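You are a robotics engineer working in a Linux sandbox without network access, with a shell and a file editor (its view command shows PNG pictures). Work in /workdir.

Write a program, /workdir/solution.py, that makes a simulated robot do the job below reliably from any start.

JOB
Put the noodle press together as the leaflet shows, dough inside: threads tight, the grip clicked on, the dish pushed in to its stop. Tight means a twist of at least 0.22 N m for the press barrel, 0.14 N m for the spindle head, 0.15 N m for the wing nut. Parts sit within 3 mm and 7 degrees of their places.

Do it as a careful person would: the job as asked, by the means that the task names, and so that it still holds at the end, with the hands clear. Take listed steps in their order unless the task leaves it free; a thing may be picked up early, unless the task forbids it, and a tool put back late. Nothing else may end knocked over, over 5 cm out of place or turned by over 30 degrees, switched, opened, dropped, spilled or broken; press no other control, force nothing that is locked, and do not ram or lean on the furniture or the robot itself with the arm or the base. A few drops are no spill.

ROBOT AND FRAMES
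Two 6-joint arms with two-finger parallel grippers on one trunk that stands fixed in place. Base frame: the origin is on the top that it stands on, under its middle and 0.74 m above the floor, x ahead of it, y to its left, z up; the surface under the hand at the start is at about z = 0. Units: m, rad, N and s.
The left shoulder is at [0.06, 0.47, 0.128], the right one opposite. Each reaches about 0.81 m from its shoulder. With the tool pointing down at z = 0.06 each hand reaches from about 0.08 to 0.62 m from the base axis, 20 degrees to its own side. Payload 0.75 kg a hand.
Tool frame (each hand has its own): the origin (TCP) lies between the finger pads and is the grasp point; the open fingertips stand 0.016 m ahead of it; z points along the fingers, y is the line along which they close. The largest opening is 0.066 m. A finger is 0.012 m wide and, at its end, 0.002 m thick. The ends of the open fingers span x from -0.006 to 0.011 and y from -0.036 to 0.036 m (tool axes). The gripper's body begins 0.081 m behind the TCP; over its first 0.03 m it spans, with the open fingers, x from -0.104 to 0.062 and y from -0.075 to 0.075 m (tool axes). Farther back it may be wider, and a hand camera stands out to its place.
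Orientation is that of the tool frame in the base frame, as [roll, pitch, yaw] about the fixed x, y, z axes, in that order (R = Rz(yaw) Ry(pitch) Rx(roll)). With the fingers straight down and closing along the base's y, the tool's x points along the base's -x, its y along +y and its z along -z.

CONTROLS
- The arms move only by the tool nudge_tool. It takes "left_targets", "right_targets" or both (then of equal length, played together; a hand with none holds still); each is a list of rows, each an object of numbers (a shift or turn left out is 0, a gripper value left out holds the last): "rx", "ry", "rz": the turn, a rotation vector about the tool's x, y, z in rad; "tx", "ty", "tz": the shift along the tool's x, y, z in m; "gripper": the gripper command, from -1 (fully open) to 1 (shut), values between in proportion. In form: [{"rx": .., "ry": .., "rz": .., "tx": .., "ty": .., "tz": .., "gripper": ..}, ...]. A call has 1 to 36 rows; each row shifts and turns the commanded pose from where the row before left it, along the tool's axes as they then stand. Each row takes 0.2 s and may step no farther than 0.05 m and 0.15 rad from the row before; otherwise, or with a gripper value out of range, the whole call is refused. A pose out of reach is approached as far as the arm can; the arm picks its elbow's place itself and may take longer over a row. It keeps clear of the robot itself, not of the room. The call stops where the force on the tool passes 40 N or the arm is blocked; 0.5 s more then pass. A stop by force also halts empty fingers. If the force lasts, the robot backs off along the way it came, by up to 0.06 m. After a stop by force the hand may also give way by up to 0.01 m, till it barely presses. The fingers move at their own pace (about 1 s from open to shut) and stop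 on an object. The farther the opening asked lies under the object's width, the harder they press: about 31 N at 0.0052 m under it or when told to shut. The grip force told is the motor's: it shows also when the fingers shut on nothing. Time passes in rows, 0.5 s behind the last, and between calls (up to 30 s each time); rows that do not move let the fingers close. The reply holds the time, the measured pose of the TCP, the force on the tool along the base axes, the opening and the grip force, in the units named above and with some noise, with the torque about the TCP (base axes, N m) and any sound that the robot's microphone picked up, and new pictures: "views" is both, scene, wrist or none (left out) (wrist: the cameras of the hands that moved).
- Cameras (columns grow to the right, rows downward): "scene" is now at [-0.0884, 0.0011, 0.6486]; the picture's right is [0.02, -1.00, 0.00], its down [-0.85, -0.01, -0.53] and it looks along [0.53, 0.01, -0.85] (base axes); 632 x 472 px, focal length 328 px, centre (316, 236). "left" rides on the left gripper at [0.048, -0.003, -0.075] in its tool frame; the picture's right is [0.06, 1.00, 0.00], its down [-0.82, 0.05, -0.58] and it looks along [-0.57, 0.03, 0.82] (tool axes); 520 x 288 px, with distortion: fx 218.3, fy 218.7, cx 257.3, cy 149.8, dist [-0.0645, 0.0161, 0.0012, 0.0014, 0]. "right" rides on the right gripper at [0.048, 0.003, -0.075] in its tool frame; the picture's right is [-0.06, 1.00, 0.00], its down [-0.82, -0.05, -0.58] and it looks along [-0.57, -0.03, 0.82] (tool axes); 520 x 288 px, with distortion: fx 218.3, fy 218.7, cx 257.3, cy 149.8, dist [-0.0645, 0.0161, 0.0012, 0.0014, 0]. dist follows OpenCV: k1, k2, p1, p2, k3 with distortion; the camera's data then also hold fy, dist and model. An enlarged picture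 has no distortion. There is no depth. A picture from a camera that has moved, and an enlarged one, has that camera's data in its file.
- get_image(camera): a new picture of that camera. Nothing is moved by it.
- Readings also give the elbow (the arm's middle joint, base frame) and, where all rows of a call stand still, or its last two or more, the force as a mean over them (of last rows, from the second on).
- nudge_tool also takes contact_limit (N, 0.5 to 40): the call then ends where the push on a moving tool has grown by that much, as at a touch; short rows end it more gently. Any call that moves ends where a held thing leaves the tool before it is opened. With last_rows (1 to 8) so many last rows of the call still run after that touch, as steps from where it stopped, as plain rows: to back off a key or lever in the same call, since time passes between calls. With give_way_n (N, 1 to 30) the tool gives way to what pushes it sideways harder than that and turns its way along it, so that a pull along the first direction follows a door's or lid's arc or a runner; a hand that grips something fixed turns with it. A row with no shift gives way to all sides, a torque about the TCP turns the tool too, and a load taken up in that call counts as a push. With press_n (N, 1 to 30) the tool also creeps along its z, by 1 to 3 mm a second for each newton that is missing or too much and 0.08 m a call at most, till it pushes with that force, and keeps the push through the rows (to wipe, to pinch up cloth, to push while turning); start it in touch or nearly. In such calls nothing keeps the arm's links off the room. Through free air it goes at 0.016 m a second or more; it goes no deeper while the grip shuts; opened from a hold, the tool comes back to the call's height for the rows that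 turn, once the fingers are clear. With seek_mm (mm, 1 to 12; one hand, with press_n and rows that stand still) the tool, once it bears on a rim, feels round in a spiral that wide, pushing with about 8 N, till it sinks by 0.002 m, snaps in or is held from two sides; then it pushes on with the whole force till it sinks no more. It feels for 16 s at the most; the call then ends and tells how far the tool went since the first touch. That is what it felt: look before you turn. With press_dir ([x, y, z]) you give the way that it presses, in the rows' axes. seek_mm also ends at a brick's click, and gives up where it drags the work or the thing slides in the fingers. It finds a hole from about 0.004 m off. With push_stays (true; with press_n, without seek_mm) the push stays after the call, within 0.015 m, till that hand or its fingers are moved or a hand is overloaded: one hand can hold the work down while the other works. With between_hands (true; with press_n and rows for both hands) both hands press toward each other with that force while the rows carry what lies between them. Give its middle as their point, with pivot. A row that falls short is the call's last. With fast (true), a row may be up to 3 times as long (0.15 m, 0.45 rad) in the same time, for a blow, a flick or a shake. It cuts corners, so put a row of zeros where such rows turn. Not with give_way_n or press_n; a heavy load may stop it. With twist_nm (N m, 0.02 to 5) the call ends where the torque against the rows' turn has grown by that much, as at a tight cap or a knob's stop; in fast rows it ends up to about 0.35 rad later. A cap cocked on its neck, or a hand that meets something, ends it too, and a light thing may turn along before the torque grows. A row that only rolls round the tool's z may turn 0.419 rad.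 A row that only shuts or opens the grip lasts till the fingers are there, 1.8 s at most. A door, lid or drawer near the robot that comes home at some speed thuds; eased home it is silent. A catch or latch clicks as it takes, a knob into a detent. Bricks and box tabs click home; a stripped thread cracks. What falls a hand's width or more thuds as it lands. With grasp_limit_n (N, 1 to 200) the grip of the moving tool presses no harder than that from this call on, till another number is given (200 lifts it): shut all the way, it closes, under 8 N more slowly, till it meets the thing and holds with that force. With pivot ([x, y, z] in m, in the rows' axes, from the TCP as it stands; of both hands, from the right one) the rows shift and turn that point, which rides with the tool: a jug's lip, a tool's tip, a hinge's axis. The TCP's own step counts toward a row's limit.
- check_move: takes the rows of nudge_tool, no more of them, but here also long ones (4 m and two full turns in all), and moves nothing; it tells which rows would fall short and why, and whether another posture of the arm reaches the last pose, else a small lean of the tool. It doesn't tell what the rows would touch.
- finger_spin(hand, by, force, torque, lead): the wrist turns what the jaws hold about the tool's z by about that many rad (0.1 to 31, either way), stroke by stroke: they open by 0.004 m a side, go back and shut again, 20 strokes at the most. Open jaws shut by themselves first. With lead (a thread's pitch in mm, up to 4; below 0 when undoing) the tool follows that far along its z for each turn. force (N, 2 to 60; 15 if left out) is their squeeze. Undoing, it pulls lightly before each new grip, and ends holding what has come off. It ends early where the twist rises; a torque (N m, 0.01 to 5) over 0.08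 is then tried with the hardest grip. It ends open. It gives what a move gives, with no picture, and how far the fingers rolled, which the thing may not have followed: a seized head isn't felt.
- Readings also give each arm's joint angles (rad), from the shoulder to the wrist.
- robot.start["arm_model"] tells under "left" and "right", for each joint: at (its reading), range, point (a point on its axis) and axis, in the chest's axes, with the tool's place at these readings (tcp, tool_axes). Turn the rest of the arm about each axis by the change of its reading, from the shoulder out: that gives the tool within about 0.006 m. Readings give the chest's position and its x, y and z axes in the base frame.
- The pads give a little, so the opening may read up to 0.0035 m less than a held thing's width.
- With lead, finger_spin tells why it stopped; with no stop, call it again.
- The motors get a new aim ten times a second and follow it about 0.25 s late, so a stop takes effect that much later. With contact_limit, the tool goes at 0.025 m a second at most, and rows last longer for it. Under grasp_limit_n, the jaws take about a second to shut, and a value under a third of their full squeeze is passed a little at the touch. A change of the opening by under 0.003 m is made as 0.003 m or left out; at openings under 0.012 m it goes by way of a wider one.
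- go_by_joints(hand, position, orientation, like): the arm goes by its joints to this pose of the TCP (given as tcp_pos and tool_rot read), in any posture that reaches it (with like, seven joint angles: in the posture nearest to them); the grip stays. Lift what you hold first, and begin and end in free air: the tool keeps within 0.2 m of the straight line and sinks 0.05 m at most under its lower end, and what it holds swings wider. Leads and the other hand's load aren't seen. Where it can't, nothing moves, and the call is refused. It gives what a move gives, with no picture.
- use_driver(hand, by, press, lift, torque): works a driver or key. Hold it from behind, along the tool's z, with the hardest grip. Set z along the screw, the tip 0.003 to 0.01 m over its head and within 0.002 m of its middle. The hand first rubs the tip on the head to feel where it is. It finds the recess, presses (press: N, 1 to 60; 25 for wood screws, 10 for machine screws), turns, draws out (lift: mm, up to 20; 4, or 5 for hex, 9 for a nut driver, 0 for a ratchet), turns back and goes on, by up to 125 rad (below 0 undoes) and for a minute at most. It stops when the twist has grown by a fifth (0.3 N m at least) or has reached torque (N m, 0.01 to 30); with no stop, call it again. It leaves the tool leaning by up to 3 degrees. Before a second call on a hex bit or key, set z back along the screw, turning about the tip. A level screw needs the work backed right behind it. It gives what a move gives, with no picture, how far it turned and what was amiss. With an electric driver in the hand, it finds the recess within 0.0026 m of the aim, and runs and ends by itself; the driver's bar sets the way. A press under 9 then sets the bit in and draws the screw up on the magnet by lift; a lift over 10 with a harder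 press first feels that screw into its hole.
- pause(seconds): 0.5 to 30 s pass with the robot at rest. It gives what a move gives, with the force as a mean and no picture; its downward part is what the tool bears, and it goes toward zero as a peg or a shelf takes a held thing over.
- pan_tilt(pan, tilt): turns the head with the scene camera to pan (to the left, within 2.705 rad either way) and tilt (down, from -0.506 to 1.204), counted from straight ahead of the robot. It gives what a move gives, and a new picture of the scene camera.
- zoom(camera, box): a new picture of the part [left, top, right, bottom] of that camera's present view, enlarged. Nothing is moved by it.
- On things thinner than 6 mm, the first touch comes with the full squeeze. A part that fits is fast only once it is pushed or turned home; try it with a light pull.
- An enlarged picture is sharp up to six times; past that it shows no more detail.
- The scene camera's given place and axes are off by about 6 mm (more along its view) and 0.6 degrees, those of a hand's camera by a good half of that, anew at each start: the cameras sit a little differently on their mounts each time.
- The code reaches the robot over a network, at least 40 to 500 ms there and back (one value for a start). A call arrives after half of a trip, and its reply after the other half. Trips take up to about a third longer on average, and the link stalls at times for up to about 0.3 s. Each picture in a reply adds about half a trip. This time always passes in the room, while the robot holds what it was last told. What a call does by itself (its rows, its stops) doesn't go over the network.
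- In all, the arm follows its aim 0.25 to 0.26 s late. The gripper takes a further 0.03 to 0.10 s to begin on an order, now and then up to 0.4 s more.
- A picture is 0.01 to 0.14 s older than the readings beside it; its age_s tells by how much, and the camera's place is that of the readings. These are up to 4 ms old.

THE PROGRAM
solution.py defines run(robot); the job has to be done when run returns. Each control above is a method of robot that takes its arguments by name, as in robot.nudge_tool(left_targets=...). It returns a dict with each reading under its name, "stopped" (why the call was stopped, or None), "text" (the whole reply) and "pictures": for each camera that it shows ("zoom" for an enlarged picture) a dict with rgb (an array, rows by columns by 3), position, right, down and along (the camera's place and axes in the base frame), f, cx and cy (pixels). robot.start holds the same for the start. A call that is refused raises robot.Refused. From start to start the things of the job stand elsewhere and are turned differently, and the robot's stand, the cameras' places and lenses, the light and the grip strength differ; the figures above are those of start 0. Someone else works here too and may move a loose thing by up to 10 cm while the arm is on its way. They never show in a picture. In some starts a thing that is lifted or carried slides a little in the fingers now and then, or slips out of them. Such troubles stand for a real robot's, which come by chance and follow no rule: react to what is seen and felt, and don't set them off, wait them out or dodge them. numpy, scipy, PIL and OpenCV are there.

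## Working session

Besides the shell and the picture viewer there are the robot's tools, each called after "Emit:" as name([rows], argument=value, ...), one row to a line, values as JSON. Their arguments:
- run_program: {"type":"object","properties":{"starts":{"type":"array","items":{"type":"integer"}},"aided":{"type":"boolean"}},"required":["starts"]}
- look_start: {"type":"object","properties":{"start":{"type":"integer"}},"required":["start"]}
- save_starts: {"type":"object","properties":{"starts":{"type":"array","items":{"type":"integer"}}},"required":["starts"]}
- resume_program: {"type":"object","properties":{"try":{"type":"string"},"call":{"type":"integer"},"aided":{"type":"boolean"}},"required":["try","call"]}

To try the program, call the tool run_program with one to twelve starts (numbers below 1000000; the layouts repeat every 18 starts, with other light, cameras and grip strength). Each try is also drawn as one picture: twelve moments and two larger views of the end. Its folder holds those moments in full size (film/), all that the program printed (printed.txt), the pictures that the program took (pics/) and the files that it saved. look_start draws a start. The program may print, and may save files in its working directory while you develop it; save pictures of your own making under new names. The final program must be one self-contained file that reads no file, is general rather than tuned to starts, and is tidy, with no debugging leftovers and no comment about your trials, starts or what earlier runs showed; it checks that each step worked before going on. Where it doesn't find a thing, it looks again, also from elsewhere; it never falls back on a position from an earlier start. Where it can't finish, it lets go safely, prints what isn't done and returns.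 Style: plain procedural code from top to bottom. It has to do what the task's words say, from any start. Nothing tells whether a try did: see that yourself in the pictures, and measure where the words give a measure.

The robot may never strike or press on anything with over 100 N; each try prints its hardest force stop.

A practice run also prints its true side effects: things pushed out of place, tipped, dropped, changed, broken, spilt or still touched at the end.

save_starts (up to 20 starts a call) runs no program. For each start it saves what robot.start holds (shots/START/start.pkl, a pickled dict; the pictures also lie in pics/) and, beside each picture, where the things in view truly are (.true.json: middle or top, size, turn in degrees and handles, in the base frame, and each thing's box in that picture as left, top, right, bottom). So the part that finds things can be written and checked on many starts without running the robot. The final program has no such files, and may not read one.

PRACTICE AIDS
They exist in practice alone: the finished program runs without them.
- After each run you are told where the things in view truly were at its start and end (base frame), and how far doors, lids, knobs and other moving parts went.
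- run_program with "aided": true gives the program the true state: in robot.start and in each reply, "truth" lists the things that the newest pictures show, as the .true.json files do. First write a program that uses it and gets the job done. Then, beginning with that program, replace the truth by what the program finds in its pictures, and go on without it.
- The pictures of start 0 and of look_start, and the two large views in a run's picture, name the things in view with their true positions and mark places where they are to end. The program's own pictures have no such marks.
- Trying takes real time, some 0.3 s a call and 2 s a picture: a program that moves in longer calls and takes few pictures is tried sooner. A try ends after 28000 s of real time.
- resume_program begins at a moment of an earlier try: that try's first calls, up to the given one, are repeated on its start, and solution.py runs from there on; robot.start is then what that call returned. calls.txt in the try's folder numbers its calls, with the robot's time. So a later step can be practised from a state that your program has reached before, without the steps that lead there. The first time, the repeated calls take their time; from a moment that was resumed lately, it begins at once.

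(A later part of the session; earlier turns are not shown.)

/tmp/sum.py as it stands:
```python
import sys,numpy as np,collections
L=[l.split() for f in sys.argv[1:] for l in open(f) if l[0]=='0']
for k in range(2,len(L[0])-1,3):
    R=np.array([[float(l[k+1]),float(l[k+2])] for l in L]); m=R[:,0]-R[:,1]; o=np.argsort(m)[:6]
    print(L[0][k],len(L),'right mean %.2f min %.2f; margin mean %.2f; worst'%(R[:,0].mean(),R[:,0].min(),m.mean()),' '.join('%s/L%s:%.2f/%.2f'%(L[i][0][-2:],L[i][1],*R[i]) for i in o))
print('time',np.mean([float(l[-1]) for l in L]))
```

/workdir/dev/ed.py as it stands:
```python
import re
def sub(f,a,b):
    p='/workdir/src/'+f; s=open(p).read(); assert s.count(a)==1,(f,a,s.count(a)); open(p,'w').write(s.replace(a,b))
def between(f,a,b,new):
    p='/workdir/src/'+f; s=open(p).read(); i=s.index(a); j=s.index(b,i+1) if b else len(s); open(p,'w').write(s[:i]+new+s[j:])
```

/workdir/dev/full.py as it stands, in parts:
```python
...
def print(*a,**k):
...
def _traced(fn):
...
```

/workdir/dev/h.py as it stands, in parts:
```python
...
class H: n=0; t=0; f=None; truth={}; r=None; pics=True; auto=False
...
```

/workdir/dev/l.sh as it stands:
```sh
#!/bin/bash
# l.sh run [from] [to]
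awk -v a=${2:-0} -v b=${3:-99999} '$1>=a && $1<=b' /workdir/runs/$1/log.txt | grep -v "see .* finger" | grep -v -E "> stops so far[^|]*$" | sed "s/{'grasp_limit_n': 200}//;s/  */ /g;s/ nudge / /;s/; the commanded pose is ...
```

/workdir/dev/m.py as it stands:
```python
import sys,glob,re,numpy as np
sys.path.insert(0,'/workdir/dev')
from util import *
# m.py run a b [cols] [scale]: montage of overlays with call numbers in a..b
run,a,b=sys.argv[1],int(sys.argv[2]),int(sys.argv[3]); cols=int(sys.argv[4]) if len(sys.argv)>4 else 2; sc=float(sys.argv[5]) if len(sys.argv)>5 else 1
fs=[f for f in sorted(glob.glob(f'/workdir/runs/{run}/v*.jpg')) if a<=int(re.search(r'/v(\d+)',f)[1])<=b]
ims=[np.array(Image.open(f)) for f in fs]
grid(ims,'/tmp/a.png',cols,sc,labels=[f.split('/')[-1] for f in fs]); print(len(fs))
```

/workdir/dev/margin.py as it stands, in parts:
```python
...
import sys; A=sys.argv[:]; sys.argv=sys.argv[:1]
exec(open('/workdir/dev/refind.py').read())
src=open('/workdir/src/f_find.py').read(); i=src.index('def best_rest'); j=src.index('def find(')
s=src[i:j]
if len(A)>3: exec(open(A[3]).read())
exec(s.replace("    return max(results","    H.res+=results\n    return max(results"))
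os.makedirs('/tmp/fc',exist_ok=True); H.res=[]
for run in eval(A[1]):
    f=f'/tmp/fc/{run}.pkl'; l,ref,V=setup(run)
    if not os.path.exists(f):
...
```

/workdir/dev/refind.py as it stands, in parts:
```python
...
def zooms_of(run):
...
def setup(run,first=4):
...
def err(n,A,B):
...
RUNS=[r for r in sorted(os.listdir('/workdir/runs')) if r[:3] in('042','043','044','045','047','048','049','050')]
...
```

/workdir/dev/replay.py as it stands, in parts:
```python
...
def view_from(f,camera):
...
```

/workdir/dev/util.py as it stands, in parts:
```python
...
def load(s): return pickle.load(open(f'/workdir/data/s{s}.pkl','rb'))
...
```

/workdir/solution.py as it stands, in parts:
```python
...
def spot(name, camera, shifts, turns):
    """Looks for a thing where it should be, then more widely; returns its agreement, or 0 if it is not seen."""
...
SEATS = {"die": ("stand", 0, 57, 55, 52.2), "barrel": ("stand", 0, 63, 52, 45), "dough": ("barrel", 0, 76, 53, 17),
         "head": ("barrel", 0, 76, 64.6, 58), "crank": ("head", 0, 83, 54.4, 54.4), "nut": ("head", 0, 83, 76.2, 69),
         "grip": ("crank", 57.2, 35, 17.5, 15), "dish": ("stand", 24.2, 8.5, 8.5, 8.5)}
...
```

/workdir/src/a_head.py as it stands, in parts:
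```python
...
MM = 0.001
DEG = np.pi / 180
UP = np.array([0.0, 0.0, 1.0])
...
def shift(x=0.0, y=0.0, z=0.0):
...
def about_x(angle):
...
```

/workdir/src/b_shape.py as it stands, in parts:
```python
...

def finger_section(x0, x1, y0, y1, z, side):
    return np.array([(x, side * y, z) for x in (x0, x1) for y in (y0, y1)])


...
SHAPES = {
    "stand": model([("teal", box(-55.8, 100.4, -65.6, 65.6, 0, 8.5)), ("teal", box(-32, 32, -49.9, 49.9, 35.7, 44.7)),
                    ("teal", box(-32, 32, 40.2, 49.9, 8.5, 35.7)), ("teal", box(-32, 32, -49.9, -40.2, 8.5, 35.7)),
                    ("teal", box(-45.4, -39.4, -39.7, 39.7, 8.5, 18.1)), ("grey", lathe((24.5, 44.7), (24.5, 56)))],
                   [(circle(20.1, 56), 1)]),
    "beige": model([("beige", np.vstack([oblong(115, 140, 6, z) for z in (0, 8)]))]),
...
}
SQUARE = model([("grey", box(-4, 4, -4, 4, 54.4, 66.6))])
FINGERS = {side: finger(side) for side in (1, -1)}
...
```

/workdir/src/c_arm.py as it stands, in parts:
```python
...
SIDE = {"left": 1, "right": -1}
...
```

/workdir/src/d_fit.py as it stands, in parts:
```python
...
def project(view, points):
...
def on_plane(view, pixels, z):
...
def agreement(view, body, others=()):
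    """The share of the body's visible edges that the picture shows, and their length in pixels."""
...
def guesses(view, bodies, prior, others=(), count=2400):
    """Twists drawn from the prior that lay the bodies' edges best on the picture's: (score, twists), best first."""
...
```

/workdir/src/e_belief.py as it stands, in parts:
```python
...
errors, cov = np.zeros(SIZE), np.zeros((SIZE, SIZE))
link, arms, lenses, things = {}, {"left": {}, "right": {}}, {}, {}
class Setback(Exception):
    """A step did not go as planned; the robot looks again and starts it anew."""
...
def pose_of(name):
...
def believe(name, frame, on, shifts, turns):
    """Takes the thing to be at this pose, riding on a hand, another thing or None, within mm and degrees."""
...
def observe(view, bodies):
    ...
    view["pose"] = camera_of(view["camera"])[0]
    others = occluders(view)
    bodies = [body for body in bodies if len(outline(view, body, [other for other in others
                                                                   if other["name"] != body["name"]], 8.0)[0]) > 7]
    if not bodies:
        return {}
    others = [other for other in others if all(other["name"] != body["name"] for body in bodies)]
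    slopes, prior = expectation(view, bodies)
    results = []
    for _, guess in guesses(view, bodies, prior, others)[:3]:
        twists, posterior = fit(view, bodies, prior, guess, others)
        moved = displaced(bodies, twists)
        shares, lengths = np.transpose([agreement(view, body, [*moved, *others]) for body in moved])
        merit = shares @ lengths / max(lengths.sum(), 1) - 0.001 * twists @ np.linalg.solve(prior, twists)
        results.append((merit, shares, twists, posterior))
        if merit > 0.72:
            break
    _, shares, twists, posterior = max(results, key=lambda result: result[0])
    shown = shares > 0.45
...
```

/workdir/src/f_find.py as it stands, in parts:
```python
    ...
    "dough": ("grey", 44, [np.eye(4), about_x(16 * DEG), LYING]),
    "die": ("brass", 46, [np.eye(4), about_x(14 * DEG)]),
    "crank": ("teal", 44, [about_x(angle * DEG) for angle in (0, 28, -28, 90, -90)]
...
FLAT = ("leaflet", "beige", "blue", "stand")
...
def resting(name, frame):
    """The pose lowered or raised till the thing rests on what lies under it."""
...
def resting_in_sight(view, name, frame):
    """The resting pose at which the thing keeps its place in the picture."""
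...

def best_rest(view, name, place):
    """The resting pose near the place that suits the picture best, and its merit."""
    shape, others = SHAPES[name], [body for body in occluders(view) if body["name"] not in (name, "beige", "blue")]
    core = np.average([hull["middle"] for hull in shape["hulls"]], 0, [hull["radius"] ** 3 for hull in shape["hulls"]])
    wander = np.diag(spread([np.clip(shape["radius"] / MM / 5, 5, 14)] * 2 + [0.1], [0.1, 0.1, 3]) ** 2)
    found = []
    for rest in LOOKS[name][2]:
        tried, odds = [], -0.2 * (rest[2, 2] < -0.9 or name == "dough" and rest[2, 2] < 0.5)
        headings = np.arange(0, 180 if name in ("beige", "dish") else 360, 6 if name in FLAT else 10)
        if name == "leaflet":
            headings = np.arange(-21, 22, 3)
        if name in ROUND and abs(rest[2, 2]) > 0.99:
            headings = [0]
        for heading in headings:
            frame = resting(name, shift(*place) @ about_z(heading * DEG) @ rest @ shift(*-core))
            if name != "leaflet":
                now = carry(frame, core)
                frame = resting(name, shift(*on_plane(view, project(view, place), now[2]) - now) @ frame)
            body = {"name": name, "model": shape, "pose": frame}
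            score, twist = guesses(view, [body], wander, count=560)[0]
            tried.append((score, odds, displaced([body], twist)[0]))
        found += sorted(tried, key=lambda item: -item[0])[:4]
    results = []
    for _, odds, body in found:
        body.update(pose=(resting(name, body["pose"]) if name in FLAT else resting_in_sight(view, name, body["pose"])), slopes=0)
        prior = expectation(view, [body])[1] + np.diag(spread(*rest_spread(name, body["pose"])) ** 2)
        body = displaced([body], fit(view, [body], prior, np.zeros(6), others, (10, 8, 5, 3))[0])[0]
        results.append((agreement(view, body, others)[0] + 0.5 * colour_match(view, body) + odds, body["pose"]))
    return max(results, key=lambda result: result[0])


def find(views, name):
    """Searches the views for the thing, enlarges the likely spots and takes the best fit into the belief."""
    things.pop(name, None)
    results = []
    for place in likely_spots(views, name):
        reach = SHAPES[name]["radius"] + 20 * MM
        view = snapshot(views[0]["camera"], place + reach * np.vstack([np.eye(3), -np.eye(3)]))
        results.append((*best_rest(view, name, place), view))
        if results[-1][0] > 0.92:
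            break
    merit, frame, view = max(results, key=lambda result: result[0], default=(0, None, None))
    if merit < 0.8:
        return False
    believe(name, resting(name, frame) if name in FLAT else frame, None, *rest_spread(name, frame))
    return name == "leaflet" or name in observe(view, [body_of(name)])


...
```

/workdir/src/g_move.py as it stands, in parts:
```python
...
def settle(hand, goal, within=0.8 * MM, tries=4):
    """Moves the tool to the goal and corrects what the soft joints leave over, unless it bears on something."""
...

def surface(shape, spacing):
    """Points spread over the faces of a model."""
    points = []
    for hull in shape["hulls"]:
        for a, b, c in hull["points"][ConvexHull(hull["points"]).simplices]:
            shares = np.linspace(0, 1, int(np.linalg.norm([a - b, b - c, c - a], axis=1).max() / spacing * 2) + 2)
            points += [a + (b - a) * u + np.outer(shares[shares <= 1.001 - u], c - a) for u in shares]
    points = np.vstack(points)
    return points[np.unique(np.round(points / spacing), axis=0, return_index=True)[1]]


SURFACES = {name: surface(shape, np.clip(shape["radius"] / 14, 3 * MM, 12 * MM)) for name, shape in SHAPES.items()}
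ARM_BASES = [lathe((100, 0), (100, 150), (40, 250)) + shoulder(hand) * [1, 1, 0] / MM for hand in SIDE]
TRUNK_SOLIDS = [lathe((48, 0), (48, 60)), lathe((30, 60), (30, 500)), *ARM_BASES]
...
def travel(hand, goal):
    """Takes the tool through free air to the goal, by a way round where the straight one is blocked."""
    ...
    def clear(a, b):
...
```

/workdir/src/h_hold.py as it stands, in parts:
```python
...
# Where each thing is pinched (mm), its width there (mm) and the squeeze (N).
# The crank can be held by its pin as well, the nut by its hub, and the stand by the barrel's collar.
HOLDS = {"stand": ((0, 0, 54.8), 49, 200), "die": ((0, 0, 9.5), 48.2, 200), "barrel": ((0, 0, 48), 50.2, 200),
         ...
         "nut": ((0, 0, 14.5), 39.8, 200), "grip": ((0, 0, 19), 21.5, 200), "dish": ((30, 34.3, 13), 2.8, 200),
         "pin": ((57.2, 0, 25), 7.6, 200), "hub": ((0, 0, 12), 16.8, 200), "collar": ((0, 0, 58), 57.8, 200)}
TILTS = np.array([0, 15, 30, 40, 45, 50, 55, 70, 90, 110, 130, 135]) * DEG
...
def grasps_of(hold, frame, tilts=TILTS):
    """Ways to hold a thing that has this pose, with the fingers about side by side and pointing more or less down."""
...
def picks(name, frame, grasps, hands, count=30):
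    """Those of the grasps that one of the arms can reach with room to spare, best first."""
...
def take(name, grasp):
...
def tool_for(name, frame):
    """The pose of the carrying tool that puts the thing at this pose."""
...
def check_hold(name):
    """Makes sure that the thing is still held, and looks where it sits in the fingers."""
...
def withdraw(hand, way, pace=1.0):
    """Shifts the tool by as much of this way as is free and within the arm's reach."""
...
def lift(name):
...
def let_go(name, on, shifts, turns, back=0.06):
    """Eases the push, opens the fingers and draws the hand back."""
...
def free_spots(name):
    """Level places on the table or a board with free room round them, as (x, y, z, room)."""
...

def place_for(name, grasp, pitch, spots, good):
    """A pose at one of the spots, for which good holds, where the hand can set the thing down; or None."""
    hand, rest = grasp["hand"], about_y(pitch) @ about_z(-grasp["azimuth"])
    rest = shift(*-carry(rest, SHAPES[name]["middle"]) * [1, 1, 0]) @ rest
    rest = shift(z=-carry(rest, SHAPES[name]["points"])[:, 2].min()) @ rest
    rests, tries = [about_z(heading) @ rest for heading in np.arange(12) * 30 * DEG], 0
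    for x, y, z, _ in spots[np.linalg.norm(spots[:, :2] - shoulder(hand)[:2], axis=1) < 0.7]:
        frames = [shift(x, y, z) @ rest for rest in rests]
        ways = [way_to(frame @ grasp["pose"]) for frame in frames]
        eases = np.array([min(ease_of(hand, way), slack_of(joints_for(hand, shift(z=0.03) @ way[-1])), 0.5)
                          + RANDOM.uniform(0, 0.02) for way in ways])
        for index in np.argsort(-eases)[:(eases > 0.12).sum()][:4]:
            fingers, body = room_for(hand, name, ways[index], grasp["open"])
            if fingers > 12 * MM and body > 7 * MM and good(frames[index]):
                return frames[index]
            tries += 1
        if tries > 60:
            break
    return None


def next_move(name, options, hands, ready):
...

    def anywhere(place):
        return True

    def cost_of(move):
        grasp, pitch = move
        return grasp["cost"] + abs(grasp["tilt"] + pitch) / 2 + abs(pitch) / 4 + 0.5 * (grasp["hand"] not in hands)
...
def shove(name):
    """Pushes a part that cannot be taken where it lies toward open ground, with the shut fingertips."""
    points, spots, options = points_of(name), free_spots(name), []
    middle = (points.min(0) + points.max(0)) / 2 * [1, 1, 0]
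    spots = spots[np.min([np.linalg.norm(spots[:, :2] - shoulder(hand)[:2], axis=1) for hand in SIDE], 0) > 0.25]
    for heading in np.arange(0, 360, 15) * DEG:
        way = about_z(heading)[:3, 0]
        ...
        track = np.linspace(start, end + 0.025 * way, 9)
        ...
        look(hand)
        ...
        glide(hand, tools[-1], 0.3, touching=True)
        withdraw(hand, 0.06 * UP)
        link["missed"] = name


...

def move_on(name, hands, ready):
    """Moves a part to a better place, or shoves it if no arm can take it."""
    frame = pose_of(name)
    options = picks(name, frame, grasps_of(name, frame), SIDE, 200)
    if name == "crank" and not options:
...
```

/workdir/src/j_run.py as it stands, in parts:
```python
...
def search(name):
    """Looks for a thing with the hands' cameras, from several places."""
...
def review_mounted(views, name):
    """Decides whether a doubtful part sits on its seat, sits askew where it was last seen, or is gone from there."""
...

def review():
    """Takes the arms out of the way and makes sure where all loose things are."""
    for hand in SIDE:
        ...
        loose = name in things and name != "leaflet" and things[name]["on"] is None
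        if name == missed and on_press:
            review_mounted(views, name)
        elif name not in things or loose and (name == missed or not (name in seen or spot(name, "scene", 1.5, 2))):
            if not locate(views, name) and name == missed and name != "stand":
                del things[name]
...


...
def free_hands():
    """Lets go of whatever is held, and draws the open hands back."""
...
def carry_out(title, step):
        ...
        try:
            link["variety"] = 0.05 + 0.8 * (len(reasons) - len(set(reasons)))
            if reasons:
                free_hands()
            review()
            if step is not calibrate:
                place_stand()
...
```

```bash
cd /workdir; cat > /tmp/e4.py <<'EOF'
exec(open('/workdir/dev/ed.py').read())
sub('f_find.py','''pose=(resting(name, body["pose"]) if name in FLAT else resting_in_sight(view, name, body["pose"])), slopes=0)''','''pose=resting_in_sight(view, name, body["pose"]), slopes=0)''')
s=open('/workdir/src/g_move.py').read(); i=s.index('def surface('); j=s.index('ARM_BASES =')
blk=s[i:j]; open('/workdir/src/g_move.py','w').write(s[:i]+s[j:])
fn,const=blk.split('SURFACES =')
sub('b_shape.py','def finger_section(',fn+'def finger_section(')
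sub('b_shape.py','SQUARE = ','SURFACES ='+const+'SQUARE = ')
sub('f_find.py','''"die": ("brass", 46, [np.eye(4), about_x(14 * DEG)]),''','''"die": ("brass", 46, [about_x(angle * DEG) for angle in (0, 14, 90, 166, 180)]),''')
EOF
python /tmp/e4.py; sed -n '/keeping clear/,/def obstacles/p' src/g_move.py; (timeout 570 python dev/margin.py "RUNS[0::2]" die > /tmp/m0.txt 2>&1 &); timeout 570 python dev/margin.py "RUNS[1::2]" die > /tmp/m1.txt 2>&1; sleep 3; python /tmp/sum.py /tmp/m0.txt /tmp/m1.txt
cat > /tmp/d80.py <<'EOF'
import sys; sys.argv=sys.argv[:1]
exec(open('/workdir/dev/refind.py').read())
src=open('/workdir/src/f_find.py').read(); i=src.index('def best_rest'); j=src.index('def find(')
exec(src[i:j].replace("    return max(results","    H.res+=results\n    return max(results"))
run='050_start80'; l,ref,V=setup(run); errors[:],cov[:],th=pickle.load(open(f'/tmp/fc/{run}.pkl','rb')); things.update(th)
calls,idx=zooms_of(run); things.pop('die'); things.pop('stand')
for n,px in ((74,(318,235)),(92,(321,238))):
    v=view_from(idx[n],'scene'); H.res=[]
    best_rest(v,'die',on_plane(v,np.array(px,float),0.015))
    for m,F in sorted(H.res,key=lambda r:-r[0])[:9]: print(n,'%.2f'%m,fp(F))
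EOF
python /tmp/d80.py
```

```text
# ---------------------------------------------------------------- keeping clear

ARM_BASES = [lathe((100, 0), (100, 150), (40, 250)) + shoulder(hand) * [1, 1, 0] / MM for hand in SIDE]
TRUNK_SOLIDS = [lathe((48, 0), (48, 60)), lathe((30, 60), (30, 500)), *ARM_BASES]
TRUNK = surface(model([("black", solid) for solid in TRUNK_SOLIDS]), 15 * MM)


def obstacles(without=()):
die 66 right mean 1.31 min 1.14; margin mean 0.46; worst 80/L8:1.29/1.10 26/L8:1.29/1.07 52/L16:1.29/1.07 43/L7:1.33/1.10 70/L16:1.29/1.06 34/L16:1.29/1.04
time 1.0045454545454544
74 1.35 [344.2 184.3 -0.8] z[-0.3 -0.1]^ yaw-3
74 1.04 [345.4 184.9 10.5] z[0.7 0.0]v yaw-5
74 1.03 [343.1 184.4 0.2] z[-6.9 -7.6]^ yaw-41
74 1.01 [338.1 182.4 7.3] z[1.5 -11.4]^ yaw9
74 1.00 [340.0 183.3 4.6] z[-0.9 -11.0]^ yaw-5
74 0.97 [342.7 182.3 1.3] z[-10.4 3.2]^ yaw-112
74 0.88 [344.8 184.5 12.9] z[7.7 6.0]v yaw130
74 0.85 [344.4 184.0 13.6] z[4.8 9.1]v yaw156
74 0.85 [344.4 184.0 13.6] z[6.2 8.9]v yaw149
92 1.32 [389.6 199.5 -1.2] z[-0.2 -0.4]^ yaw1
92 1.04 [386.7 198.4 19.2] z[-52.8 -22.2]^ yaw-67
92 1.04 [386.5 198.5 19.5] z[-52.5 -23.0]^ yaw-66
92 1.03 [391.4 200.2 9.7] z[0.8 0.4]v yaw-1
92 1.03 [386.3 198.4 19.6] z[-52.4 -23.1]^ yaw-66
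92 0.97 [386.8 197.7 3.2] z[6.4 -11.1]^ yaw26
92 0.95 [381.9 194.2 25.7] z[-55.0 -15.9]^ yaw-74
92 0.95 [387.4 197.3 1.8] z[-10.3 3.5]^ yaw-113
92 0.90 [387.2 197.3 3.1] z[-10.2 6.9]^ yaw-127
```

```bash
cd /workdir; cat > /tmp/d80b.py <<'EOF'
import sys; A=sys.argv[:]; sys.argv=sys.argv[:1]
exec(open('/workdir/dev/refind.py').read())
SPIGOT={**SHAPES['die'],'edges':SHAPES['die']['edges'][SHAPES['die']['edges'][:,13]==1]}
def test(v,F):
    G=F if F[2,2]<0 else F@shift(z=13.7*MM)@about_x(np.pi)
    G=resting_in_sight(v,'die',G)
    return agreement(v,{'model':SPIGOT,'pose':G})[0],agreement(v,{'model':SHAPES['die'],'pose':G})[0]
run='050_start80'; l,ref,V=setup(run); errors[:],cov[:],th=pickle.load(open(f'/tmp/fc/{run}.pkl','rb')); things.update(th)
calls,idx=zooms_of(run); things.pop('die'); things.pop('stand')
for n,px in ((74,(318,235)),(92,(321,238))):
    v=view_from(idx[n],'scene'); m,F=best_rest(v,'die',on_plane(v,np.array(px,float),0.015)); print(n,fp(F),np.round(test(v,F),2))
R=[]
_b=best_rest
def best_rest(view,*a):
    r=_b(view,*a); H.best=max(H.best,(r[0],r[1],view),key=lambda x:x[0]); return r
for run in RUNS:
    l,ref,V=setup(run); errors[:],cov[:],th=pickle.load(open(f'/tmp/fc/{run}.pkl','rb')); things.update(th); H.best=(0,)
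    find(V,'die'); R.append((*test(H.best[2],H.best[1]),l))
R=np.array(R); print(np.round(R[np.argsort(-R[:,0])][:10],2), R.mean(0))
EOF
python /tmp/d80b.py
```

```text
74 [344.2 184.3 -0.8] z[-0.3 -0.1]^ yaw-3 [0.6  0.74]
92 [389.6 199.5 -1.2] z[-0.2 -0.4]^ yaw1 [0.59 0.74]
[[ 0.16  0.54  5.  ]
 [ 0.14  0.53  5.  ]
 [ 0.14  0.54  5.  ]
 [ 0.12  0.52  5.  ]
 [ 0.11  0.51 16.  ]
 [ 0.11  0.53  5.  ]
 [ 0.09  0.52  8.  ]
 [ 0.09  0.5  16.  ]
 [ 0.07  0.51 16.  ]
 [ 0.06  0.49  8.  ]] [0.03710406 0.48820387 8.48484848]
```

```bash
cd /workdir; cat > /tmp/e5.py <<'EOF'
exec(open('/workdir/dev/ed.py').read())
sub('f_find.py','''for angle in (0, 14, 90, 166, 180)]),''','''for angle in (0, 14, 90)]),''')
sub('f_find.py','''name == "dough" and rest[2, 2] < 0.5)''','''name in ("dough", "die") and rest[2, 2] < 0.5)''')
sub('b_shape.py','SQUARE = ','''SPIGOT = {**SHAPES["die"], "edges": SHAPES["die"]["edges"][SHAPES["die"]["edges"][:, 13] == 1]}
SQUARE = ''')
sub('f_find.py','''def find(views, name):''','''def side_of_die(view, frame):
    """The die has the same outline either way up; it lies the other way if the rim of its spigot shows."""
    flipped = resting_in_sight(view, "die", frame @ shift(z=13.7 * MM) @ about_x(np.pi))
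    return flipped if agreement(view, {"model": SPIGOT, "pose": flipped})[0] > 0.35 else frame


def find(views, name):''')
sub('f_find.py','''        return False
    believe(name, resting''','''        return False
    if name == "die":
        frame = side_of_die(view, frame)
    believe(name, resting''')
sub('h_hold.py','''# The crank can be held by its pin as well, the nut by its hub, and the stand by the barrel's collar.''',
'''# The crank can be held by its pin as well, the nut by its hub, the stand by the barrel's collar,
# and the die when it lies on its back.''')
sub('h_hold.py','''"collar": ((0, 0, 58), 57.8, 200)}''','''"collar": ((0, 0, 58), 57.8, 200),
         "back": ((0, 0, 1), 48.2, 200)}''')
sub('h_hold.py','''def move_on(name, hands, ready):
    """Moves a part to a better place, or shoves it if no arm can take it."""
    frame = pose_of(name)
''','''def turn_die_over():
    """Tips the die from its back to past its edge; let go just over the table, it sinks onto its right side."""
    frame, spots = pose_of("die"), free_spots("die") + [0, 0, 0.016, 0]
    spots = spots[np.argsort(np.linalg.norm(spots[:, :2] - frame[:2, 3], axis=1) - 9 * np.minimum(spots[:, 3], 0.07))]
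    for grasp in picks("die", frame, grasps_of("back", frame, np.array([130, -140]) * DEG), SIDE)[:8]:
        place = place_for("die", grasp, -75 * DEG * np.sign(grasp["tilt"]), spots, anywhere)
        if place is not None:
            take("die", grasp)
            lift("die")
            travel(grasp["hand"], tool_for("die", shift(z=0.03) @ place))
            check_hold("die")
            settle(grasp["hand"], tool_for("die", place), 2 * MM, 3)
            let_go("die", None, 3, 3)
            link["missed"] = "die"
            review()
            return
    shove("die")
    raise Setback("no arm can turn the die over")


def move_on(name, hands, ready):
    """Moves a part to a better place, or shoves it if no arm can take it."""
    frame = pose_of(name)
    if name == "die" and frame[2, 2] < -0.5:
        turn_die_over()
        return
''')
sub('h_hold.py','''    def anywhere(place):
        return True

''','')
sub('h_hold.py','''def place_for(''','''def anywhere(place):
    return True


def place_for(''')
sub('h_hold.py','''        withdraw(hand, 0.06 * UP)
        link["missed"] = name
''','''        withdraw(hand, 0.06 * UP)
    link["missed"] = name
''')
sub('h_hold.py','''toward open ground, with the shut fingertips."""''','''toward open ground, and has it looked for anew."""''')
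EOF
python /tmp/e5.py; cat > /tmp/x2.py <<'EOF'
H.stop='the barrel'
_run2=run
class Proxy:
    def __init__(s,r):
        s._r=r; pics={}
        for c in ('scene','left','right'): rep=r.get_image(camera=c); pics[c]=rep['pictures'][c]
        s.start={**r.pause(seconds=0.5),'pictures':pics}
    def __getattr__(s,k): return getattr(s._r,k)
def run(robot): _run2(Proxy(robot))
turn_die_over=_traced(turn_die_over)
EOF
python dev/build.py dev /tmp/x2.py; sed -n 66,76p runs/050_start80/calls.txt | tr '\n' ';'
```

```text
2475 lines
66 138.3 s nudge_tool;67 139.8 s nudge_tool;68 142.2 s nudge_tool;69 148.3 s nudge_tool;70 148.6 s zoom;71 149.0 s zoom;72 149.8 s zoom;73 150.4 s zoom;74 151.2 s zoom;75 154.3 s nudge_tool;76 159.2 s nudge_tool;
```

Emit:
resume_program(try="050_start80", call=74)

```text
start 80: the program ran to its end; ended at 337 s after 97 calls; force stops 0; side effects: none; picture: runs/052_start80/film.png
truly, at the start (base frame, m): noodle press stand middle [0.321, 0.087, 0.028], turned -25.0 degrees; noodle die middle [0.352, 0.451, 0.013], turned 104.0 degrees; dough roll middle [0.361, 0.248, 0.027], turned -34.0 degrees; crank middle [0.128, -0.259, 0.025], turned 77.0 degrees; noodle dish middle [0.261, -0.342, 0.017], turned 151.0 degrees; press barrel middle [0.241, 0.338, 0.036], turned -146.0 degrees; spindle head middle [0.329, 0.343, 0.037], turned 78.0 degrees; wing nut middle [0.417, -0.174, 0.009], turned -104.0 degrees; crank grip middle [0.298, -0.101, 0.019], turned -157.0 degrees; blue prep board middle [0.239, -0.194, 0.008], turned -94.0 degrees; noodle press leaflet middle [0.542, 0.086, 0.133], turned -87.0 degrees; beige prep board middle [0.295, 0.357, 0.004], turned -89.0 degrees
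truly, at the end (base frame, m): noodle press stand middle [0.265, 0.059, 0.028], turned -28.0 degrees; noodle die middle [0.276, 0.078, 0.057], turned 85.0 degrees; dough roll middle [0.361, 0.248, 0.027], turned -34.0 degrees; crank middle [0.128, -0.259, 0.025], turned 77.0 degrees; noodle dish middle [0.261, -0.342, 0.017], turned 151.0 degrees; press barrel middle [0.252, 0.319, 0.036], turned -63.0 degrees; spindle head middle [0.328, 0.343, 0.037], turned -169.0 degrees; wing nut middle [0.417, -0.174, 0.009], turned -104.0 degrees; crank grip middle [0.298, -0.101, 0.019], turned -157.0 degrees; noodle press leaflet middle [0.542, 0.086, 0.133], turned -87.0 degrees; beige prep board middle [0.295, 0.357, 0.004], turned -89.0 degrees; blue prep board middle [0.239, -0.194, 0.008], turned -94.0 degrees
```

```bash
cd /workdir; cat dev/t.sh; grep -v "^[0-9]* t[0-9]*     see" runs/052_start80/log.txt | sed -n '/STEP the die/,$p' | cut -c1-150 | head -60; ls runs/052_start80/*.jpg | tr '\n' ' ' | sed 's/runs.052_start80.//g'
```

```text
#!/bin/bash
# terse log
W=${W:-170} /workdir/dev/l.sh "$@" | sed -E 's/ (blue|beige) [0-9./]*//g; s/ cam [0-9./]*$//; s/^([0-9]+) t[0-9]+/\1/; s/ Mz[-0-9.]*//; s/ F \[([-0-9]*)\.[0-9] ([-0-9]*)\.[0-9] ([-0-9]*)\.[0-9]\]/ F(\1 \2 \3)/' | grep -v -E "see (left|right|scene)$"
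33 t211 STEP the die
34 t216   R nudge 19  [248.6 -500.1 276.8] z[0.6 1.9]v yaw-180 F [4.9 0.9 4.5] Mz-0.13 w66.0/0 
36 t216   DO lower die 
36 t216   DO turn_die_over
36 t216   DO take die L-140 c2.2
37 t227   L nudge 1 {'grasp_limit_n': 200} [248.9 501.6 276.4] z[0.2 -1.6]v yaw180 F [1.0 2.2 0.3] Mz-0.11 w66.0/0 
38 t235   L nudge 36  [308.5 172.4 145.3] z[46.5 -10.3]v yaw-25 F [0.1 -1.6 3.4] Mz0.07 w66.0/0 
39 t236   L nudge 5  [296.9 202.1 65.2] z[36.0 -9.4]v yaw-17 F [0.2 -1.9 2.1] Mz0.06 w66.0/0 
40 t238   L nudge 4  [295.5 201.5 67.1] z[35.8 -9.8]v yaw-16 F [0.4 0.3 -5.5] Mz-0.02 w66.0/0 
42 t241   L nudge 7  [318.4 196.6 35.8] z[35.9 -10.3]v yaw-17 F [-4.6 5.9 3.5] Mz0.01 w66.0/0 
43 t243   L nudge 4  [320.5 192.5 38.1] z[36.0 -10.1]v yaw-17 F [-2.0 7.1 3.0] Mz-0.13 w66.0/0 
45 t245   L nudge 6  [337.1 186.2 16.5] z[36.3 -10.9]v yaw-17 F [-4.6 5.5 3.5] Mz0.08 w66.0/0 
46 t247   L nudge 4  [337.6 186.1 16.1] z[36.1 -10.5]v yaw-17 F [-4.0 6.4 2.4] Mz-0.07 w66.0/0 
47 t249   L nudge 4  [340.0 186.1 15.3] z[36.3 -10.7]v yaw-17 F [0.7 -3.1 2.4] Mz-0.08 w66.0/0 
48 t250   L nudge 4  [338.8 188.0 15.5] z[36.2 -10.2]v yaw-17 F [4.4 -7.1 -5.4] Mz0.07 w66.0/0 
49 t252   L nudge 1 {'grasp_limit_n': 200} [338.8 189.0 15.7] z[36.2 -10.2]v yaw-18 F [3.1 -4.7 0.5] Mz0.04 w47.4/33 
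50 t254   L nudge 7  [338.6 189.1 47.5] z[36.1 -9.9]v yaw-18 F [-0.3 1.9 -7.7] Mz-0.04 w47.4/33 
52 t263   L nudge 36  [164.6 160.8 115.2] z[42.3 5.5]v yaw164 F [1.7 -2.5 2.4] Mz-0.17 w46.9/32 
53 t266   L nudge 12  [133.1 234.4 74.9] z[45.3 25.2]v yaw-148 F [-0.7 -1.8 1.5] Mz-0.20 w46.9/32 
55 t269   L nudge 7  [130.5 233.4 42.4] z[45.8 26.4]v yaw-149 F [1.7 6.3 3.4] Mz-0.02 w46.9/32 
56 t271   L nudge 3  [130.2 232.8 42.4] z[45.7 26.5]v yaw-149 F [2.6 7.5 1.8] Mz-0.15 w46.9/32 
57 t272   L nudge 1 {'grasp_limit_n': 200} [130.1 233.1 43.1] z[45.8 26.5]v yaw-148 F [2.9 7.0 2.9] Mz-0.11 w64.9/0 
58 t274   L nudge 9  [83.2 206.7 66.1] z[46.2 26.4]v yaw-148 F [4.9 7.6 0.9] Mz-0.09 w64.9/0 
59 t282   L nudge 34  [247.4 499.6 275.3] z[-0.6 -0.9]v yaw-180 F [-0.4 -2.8 -5.6] Mz0.12 w64.9/0 
61 t282   DO locate  die
62 t282   DO take die L+0 c0.0
63 t286   L nudge 1 {'grasp_limit_n': 200} [247.6 500.0 276.4] z[-0.3 -0.9]v yaw-180 F [0.8 -2.8 -4.0] Mz0.11 w64.9/0 
64 t290   L nudge 15  [122.5 228.5 87.0] z[1.0 0.4]v yaw174 F [2.7 -1.9 4.1] Mz-0.11 w64.9/0 
65 t292   L nudge 4  [120.3 226.9 86.1] z[0.7 0.4]v yaw174 F [0.1 3.5 0.0] Mz-0.06 w64.9/0 
67 t295   L nudge 7  [118.7 225.2 47.9] z[1.7 0.6]v yaw174 F [1.6 -1.7 3.4] Mz-0.07 w64.9/0 
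69 t297   L nudge 6  [120.2 224.7 19.1] z[1.6 0.8]v yaw174 F [0.3 -2.8 4.1] Mz-0.06 w64.9/0 
70 t299   L nudge 1 {'grasp_limit_n': 200} [121.3 225.4 18.8] z[1.9 0.9]v yaw175 F [-0.2 -2.9 7.0] Mz0.04 w47.6/33 
71 t301   L nudge 7  [121.4 226.7 52.4] z[2.0 1.4]v yaw174 F [-0.2 1.0 -7.1] Mz0.06 w47.6/33 
73 t310   L nudge 36  [280.9 84.9 100.7] z[0.7 -2.4]v yaw-7 F [1.7 -0.7 2.6] Mz-0.18 w47.6/34 
74 t311   L nudge 2  [273.3 89.2 89.7] z[-0.7 -1.0]v yaw-6 F [2.2 -2.3 2.3] Mz-0.14 w47.6/33 
76 t313   L nudge 4  [272.6 90.3 82.6] z[-1.0 -0.9]v yaw-6 F [0.6 -2.4 2.5] Mz0.09 w47.6/33 
77 t315   L nudge 4  [272.3 90.7 82.8] z[-1.0 -1.2]v yaw-6 F [5.9 -12.1 -1.9] Mz0.07 w47.6/33 
78 t317   L nudge 4  [272.8 90.7 83.0] z[-0.7 -1.2]v yaw-6 F [-0.9 0.1 -7.1] Mz-0.10 w47.6/33 
80 t319   L nudge 4  [272.7 89.3 79.6] z[-0.8 -1.8]v yaw-6 F [0.2 -1.9 3.6] Mz0.09 w47.6/33 
81 t320   L nudge 4  [273.5 90.3 77.8] z[-0.6 -1.2]v yaw-6 F [-6.1 9.6 -2.7] Mz0.06 w47.6/33 
82 t322   L nudge 4  [272.8 90.3 80.5] z[-0.8 -1.1]v yaw-6 F [0.9 -0.9 -6.4] Mz-0.06 w47.6/33 
84 t324   L nudge 4  [273.5 89.5 79.6] z[-0.6 -1.7]v yaw-6 F [5.1 -11.5 -1.5] Mz0.10 w47.6/33 
85 t326   L nudge 4  [273.2 91.4 76.9] z[-0.7 -1.4]v yaw-6 F [-0.5 2.0 0.7] Mz-0.03 w47.6/32 
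86 t327   L nudge 4  [274.0 91.3 77.4] z[-0.7 -1.1]v yaw-6 F [-5.8 10.2 -2.5] Mz-0.01 w47.6/33 
87 t329   L nudge 4  [273.7 88.9 79.6] z[-0.8 -1.6]v yaw-6 F [1.7 -3.0 -5.5] Mz0.02 w47.6/33 
88 t331   L nudge 4  [274.1 90.2 74.6] z[-0.5 -1.5]v yaw-6 F [0.9 -0.9 2.5] Mz0.15 w47.6/33 
89 t331   DO release_on die
90 t333   L nudge 3  [273.6 90.8 72.6] z[-0.6 -1.3]v yaw-6 F [1.6 -4.3 1.8] Mz0.12 w47.6/33 
91 t334   L nudge 1 {'grasp_limit_n': 200} [273.4 92.0 72.5] z[-0.7 -1.0]v yaw-6 F [-0.9 2.0 1.4] Mz0.09 w65.5/0 
92 t336   L nudge 7  [272.1 93.6 109.3] z[-0.8 -0.9]v yaw-7 F [-0.3 1.9 -5.5] Mz-0.09 w65.5/0 
93 t336   MISFIT die [0.5 0.4 1.3] True
93 t336 STEP the barrel
93 t336     stand  [276.0 89.9 -0.4] z[-0.2 -0.1]^ yaw-118
93 t336     beige  [291.9 368.8 0.0] z[-0.0 -0.1]^ yaw1
93 t336     blue  [241.3 -184.5 0.3] z[0.1 -0.0]^ yaw-3
93 t336     leaflet  [444.5 94.0 0.0] z[0.0 0.0]^ yaw4
93 t336     dish  [264.2 -330.5 9.3] z[-0.4 -5.8]^ yaw61
93 t336     head  [335.0 316.8 38.4] z[-13.8 55.6]v yaw-166
93 t336     dough  [359.3 260.9 8.9] z[-0.1 -0.2]^ yaw2
93 t336     barrel  [281.8 351.2 39.6] z[-48.8 -29.7]v yaw-59
v0018.jpg v0020.jpg v0022.jpg v0024.jpg v0027.jpg v0029.jpg v0031.jpg v0033.jpg v0041.jpg v0044.jpg v0051.jpg v0054.jpg v0066.jpg v0068.jpg v0072.jpg v0075.jpg v0079.jpg v0083.jpg v0089.jpg v0093.jpg 
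```

```bash
cd /workdir; grep -E "^(41|44|51|54|62) t[0-9]* +see" runs/052_start80/log.txt | grep die | cut -c1-140; python dev/m.py 052_start80 41 68 3 0.7
```

```text
41 t238     see left beige 0.67/0.6 dough 0.73/1.4 die 0.68/2.1 cam 1.3/0.65
44 t243     see left beige 0.73/1.1 dough 0.66/0.7 die 0.80/0.5 cam 1.1/0.27
51 t254     see left die 0.86/0.9 cam 0.0/0.00
54 t266     see left die 0.79/2.5 cam 0.0/0.00
62 t282     see scene die 0.82/0.0 cam 0.0/0.00
6
```

View /tmp/a.png

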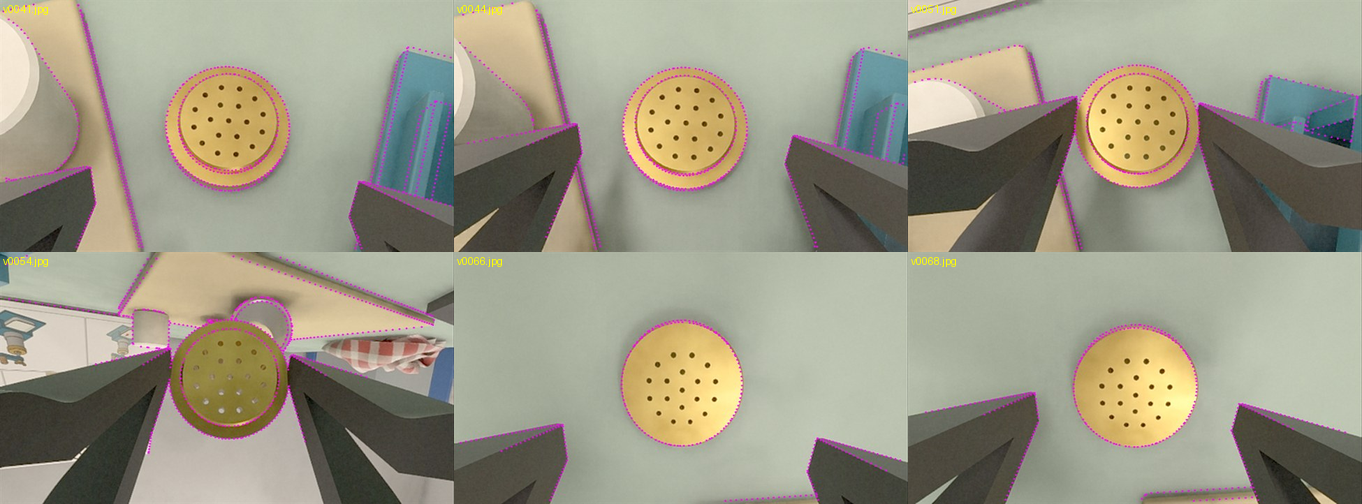

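```bash
cd /workdir; cp old/final049.py solution.py; (timeout 575 python dev/refind.py "[0::2]" > /tmp/f0.txt 2>&1 &); timeout 570 python dev/refind.py "[1::2]" > /tmp/f1.txt 2>&1; sleep 5; sort /tmp/f0.txt /tmp/f1.txt | awk 'NF>3' ; cat /tmp/f0.txt /tmp/f1.txt | wc -l
```

```text
048_start71 17 die:LOST 12s
66
```

```bash
cd /workdir; cat > /tmp/d71.py <<'EOF'
import sys; sys.argv=sys.argv[:1]
exec(open('/workdir/dev/refind.py').read())
_b=best_rest
def best_rest(view,name,place):
    r=_b(view,name,place)
    if name=='die': print('  ',f1(place,MM),'%.2f'%r[0],fp(r[1]),project(view,place).round()); H.v=view
    return r
_s=side_of_die
def side_of_die(v,F):
    G=_s(v,F); print('  flipped',G is not F); return G
for k in range(4):
    l,ref,V=setup('048_start71')
    for n in list(SHAPES)[:9]: ok=find(V,n)
    print(n,ok,fp(ref['die']))
EOF
python /tmp/d71.py; grep -n -i "die" runs/048_start71/log.txt | head -5 | cut -c1-150
```

```text
   [298.0 228.0 15.0] 1.34 [299.9 229.4 4.6] z[0.0 0.2]^ yaw1 [318. 238.]
  flipped False
die True [296.8 240.0 4.8] z[-0.3 -0.1]^ yaw-2
   [298.0 228.0 15.0] 1.34 [299.0 228.8 6.1] z[0.0 0.6]^ yaw-108 [318. 238.]
  flipped False
die True [296.8 240.0 4.8] z[-0.3 -0.1]^ yaw-2
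   [298.0 228.0 15.0] 1.35 [298.4 228.5 7.0] z[0.1 0.8]^ yaw-125 [318. 238.]
  flipped False
die True [296.8 240.0 4.8] z[-0.3 -0.1]^ yaw-2
   [298.0 228.0 15.0] 1.34 [299.9 229.4 4.7] z[0.0 0.2]^ yaw2 [318. 238.]
  flipped False
die True [296.8 240.0 4.8] z[-0.3 -0.1]^ yaw-2
19:14 t10   DO locate  die
20:15 t10     see scene die 0.94/0.6 cam 0.1/0.00
29:20 t32     see left stand 0.62/27.0 beige 0.80/17.6 barrel 0.85/16.5 die 0.88/18.6 nut 0.79/27.9 cam 15.2/4.00
32:22 t36     see left stand 0.59/3.1 beige 0.92/3.2 head 0.71/3.3 barrel 0.76/3.4 die 0.83/3.9 nut 0.69/3.0 cam 1.8/0.26
35:24 t41     see left stand 0.72/0.9 beige 0.83/0.9 head 0.76/0.9 die 0.76/0.7 cam 1.1/0.18
```

```bash
cd /workdir; cat > /tmp/d71.py <<'EOF'
import sys; sys.argv=sys.argv[:1]
exec(open('/workdir/dev/refind.py').read())
_b=best_rest
def best_rest(view,name,place):
    r=_b(view,name,place)
    if name=='die': H.out.append('%s %.2f %s'%(f1(place,MM),r[0],fp(r[1]))); H.v=view
    return r
_s=side_of_die
def side_of_die(v,F):
    G=_s(v,F); H.out.append(G is not F); return G
l,ref,V=setup('048_start71'); H.out=[]
for n in list(SHAPES)[:8]: find(V,n)
st=pickle.dumps((errors,cov,things)); bad=0
for k in range(150):
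    errors[:],cov[:],th=pickle.loads(st); things.clear(); things.update(th); H.out=[]
    ok=find(V,'die')
    if not ok or err('die',pose_of('die'),ref['die'])[1]>7: bad+=1; print(k,ok,H.out,fp(pose_of('die')))
print(bad)
EOF
python /tmp/d71.py
```

```text
63 False ['[298.0 228.0 15.0] 1.35 [299.9 229.4 4.6] z[0.0 0.2]^ yaw2', False] [299.9 229.4 4.6] z[0.0 0.2]^ yaw2
147 False ['[298.0 228.0 15.0] 1.34 [298.9 228.8 6.2] z[0.0 0.7]^ yaw-108', False] [298.9 228.8 6.2] z[0.0 0.7]^ yaw-108
2
```

```bash
cd /workdir; cat > /tmp/e6.py <<'EOF'
exec(open('/workdir/dev/ed.py').read())
sub('e_belief.py','''    results = []
    for _, guess in guesses(view, bodies, prior, others)[:3]:
''','''    starts, results = [guess for _, guess in guesses(view, bodies, prior, others)[:3] if guess.any()], []
    for guess in (*starts, np.zeros(len(prior))):
''')
EOF
python /tmp/e6.py; (python /tmp/d71.py > /tmp/o71.txt &) ; timeout 500 python dev/dry.py "[3,4,5,6,15,13]" 2>&1 | cut -c1-330; cat /tmp/o71.txt
```

```text
3 stand:R+0(0.0)>(245,-25 +0 gap20) die:L+30(0.5) barrel:L+0(0.1) [R 0.25] dough:L+15(0.8) head:L+45(0.9) [R 0.30] crank:R+0(0.2)>(51,-52) crank:R+0(0.1) nut:R+90(1.2) [R 0.35] grip:R-90(2.6) dish:R-15(1.5) | 42s ['the die 26s']
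4 stand:R+0(0.0)>(260,-62 +0 gap16) die:R+15(0.2) barrel:L-70(1.0) [R 0.27] dough:L+30(1.1) head:L-90(1.1) [R 0.27] crank:R+30(1.4) nut:R-70(2.9) [R 0.42] grip:R-70(1.4) dish:R+30(1.5) | 31s ['the die 17s']
5 stand:R-15(0.3)>(230,-12 +0 gap17) die:L+30(0.7) barrel:L+70(1.1) [L 0.27] dough:L+0(0.6) head:L-70(1.0) [L 0.27] crank:R-110(0.2)>(58,-47 LYING) crank:R-55(1.4)>(55,-47) crank:R+0(0.2) nut:R-70(2.7) [R 0.30] grip:R+50(0.8) dish:R+30(1.6) | 25s ['the die 10s']
6 stand:L+0(0.3)>(320,63 +0 gap47) die:L+0(0.2) barrel:L+0(0.0) [L 0.31] dough:L+0(0.4) head:L-70(0.9) [L 0.31] crank:R-55(3.4)>(36,-19) crank:R-30(0.9) nut:R+90(3.5) [L 0.34] grip:R-55(3.8) dish:R-15(1.0) | 55s ['the die 37s']
15 die:L+0(0.1)>(12,14) stand:R-22(0.5)>(305,50 +0 gap66) die:L+0(0.0) barrel:L-70(1.0) [L 0.27] dough:L+0(0.5) head:L+70(1.0) [L 0.31] crank:R+90(0.0)>(40,-17 LYING) crank:R-55(0.2)>(42,-17) crank:R+30(1.0) nut:R-55(1.3) [L 0.31] grip:R-55(0.9) dish:R-15(1.3) | 59s ['the die 41s']
13 die:L+0(0.0)>(12,18) stand:L+0(0.0)>(290,38 +0 gap28) die:L+0(0.0) barrel:L+0(0.0) [L 0.26] dough:L+0(0.4) head:L+70(0.9) [L 0.33] crank:R+15(2.4) nut:R-70(1.1) [L 0.28] grip:R+50(0.9) dish:R-15(1.6) | 35s ['the die 22s']
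0
```

```bash
cd /workdir; cat > /tmp/e7.py <<'EOF'
exec(open('/workdir/dev/ed.py').read())
sub('j_run.py','''def review():
    """Takes the arms out of the way and makes sure where all loose things are."""''','''def review(afresh=False):
    """Takes the arms out of the way and makes sure where all loose things are, or searches for the parts afresh."""''')
sub('j_run.py','''        if name == missed and on_press:
            review_mounted(views, name)
        elif name not in things or loose and (name == missed or not (name in seen or spot(name, "scene", 1.5, 2))):
''','''        doubted = name == missed or afresh and loose and name in SEATS and pose_of(name)[2, 3] < 0.045
        if name == missed and on_press:
            review_mounted(views, name)
        elif name not in things or loose and (doubted or not (name in seen or spot(name, "scene", 1.5, 2))):
''')
sub('j_run.py','''            link["variety"] = 0.05 + 0.8 * (len(reasons) - len(set(reasons)))
            if reasons:
                free_hands()
            review()
''','''            repeats = len(reasons) - len(set(reasons))
            link["variety"] = 0.05 + 0.8 * repeats
            if reasons:
                free_hands()
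            review(afresh=repeats > 1)
''')
EOF
python /tmp/e7.py; sed -i 's/^def review():/def review(afresh=False):/' dev/dry.py; sed -n '/^def review(/,/^def calibrate/p' src/j_run.py
cat > dev/lint.py <<'EOF'
import ast,re,builtins
s=open('/workdir/solution.py').read(); t=ast.parse(s)
names=[n.name for n in t.body if isinstance(n,(ast.FunctionDef,ast.ClassDef))]
for n in t.body:
    if isinstance(n,ast.Assign):
        for x in ast.walk(n.targets[0]):
            if isinstance(x,ast.Name): names.append(x.id)
print('unused',[n for n in names if len(re.findall(r'\b'+n+r'\b',s))<2])
print('dev',[l for l in s.split('\n') if re.search(r'truth|open\(|pickle|trial|start 0|DEV',l)])
print('long',[i+1 for i,l in enumerate(s.split('\n')) if len(l)>120])
g={}; exec(compile(s,'s','exec'),g)
import dis,types
def walk(c):
    for i in dis.get_instructions(c):
        if i.opname=='LOAD_GLOBAL' and i.argval not in g and not hasattr(builtins,i.argval): print('undefined',i.argval,c.co_name)
    for k in c.co_consts:
        if isinstance(k,types.CodeType): walk(k)
walk(compile(s,'s','exec'))
EOF
python dev/build.py final; python dev/lint.py
```

```text
def review(afresh=False):
    """Takes the arms out of the way and makes sure where all loose things are, or searches for the parts afresh."""
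    for hand in SIDE:
        park(hand)
    views, seen, missed = survey(), {}, link.pop("missed", None)
    for view in views:
        seen |= observe(view, [body_of(name) for name in things if name != "leaflet"])
    if missed == "dough" and things["barrel"]["on"] == "stand" and dough_is_inside():
        missed = None
    on_press = missed in SEATS and missed in things and (things[missed]["on"] or pose_of(missed)[2, 3] > 0.045)
    for name in SHAPES:
        loose = name in things and name != "leaflet" and things[name]["on"] is None
        doubted = name == missed or afresh and loose and name in SEATS and pose_of(name)[2, 3] < 0.045
        if name == missed and on_press:
            review_mounted(views, name)
        elif name not in things or loose and (doubted or not (name in seen or spot(name, "scene", 1.5, 2))):
            if not locate(views, name) and name == missed and name != "stand":
                del things[name]
    for name in ("stand", *SEATS):
        if name not in things and not locate(views, name) and not search(name):
            raise Setback(f"the {name} is not to be seen")


def calibrate():
2353 lines
unused ['run']
dev []
long []
```

```bash
cd /workdir; cp solution.py old/final053.py; cp -r src old/src11
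```

```text
(no output)
```

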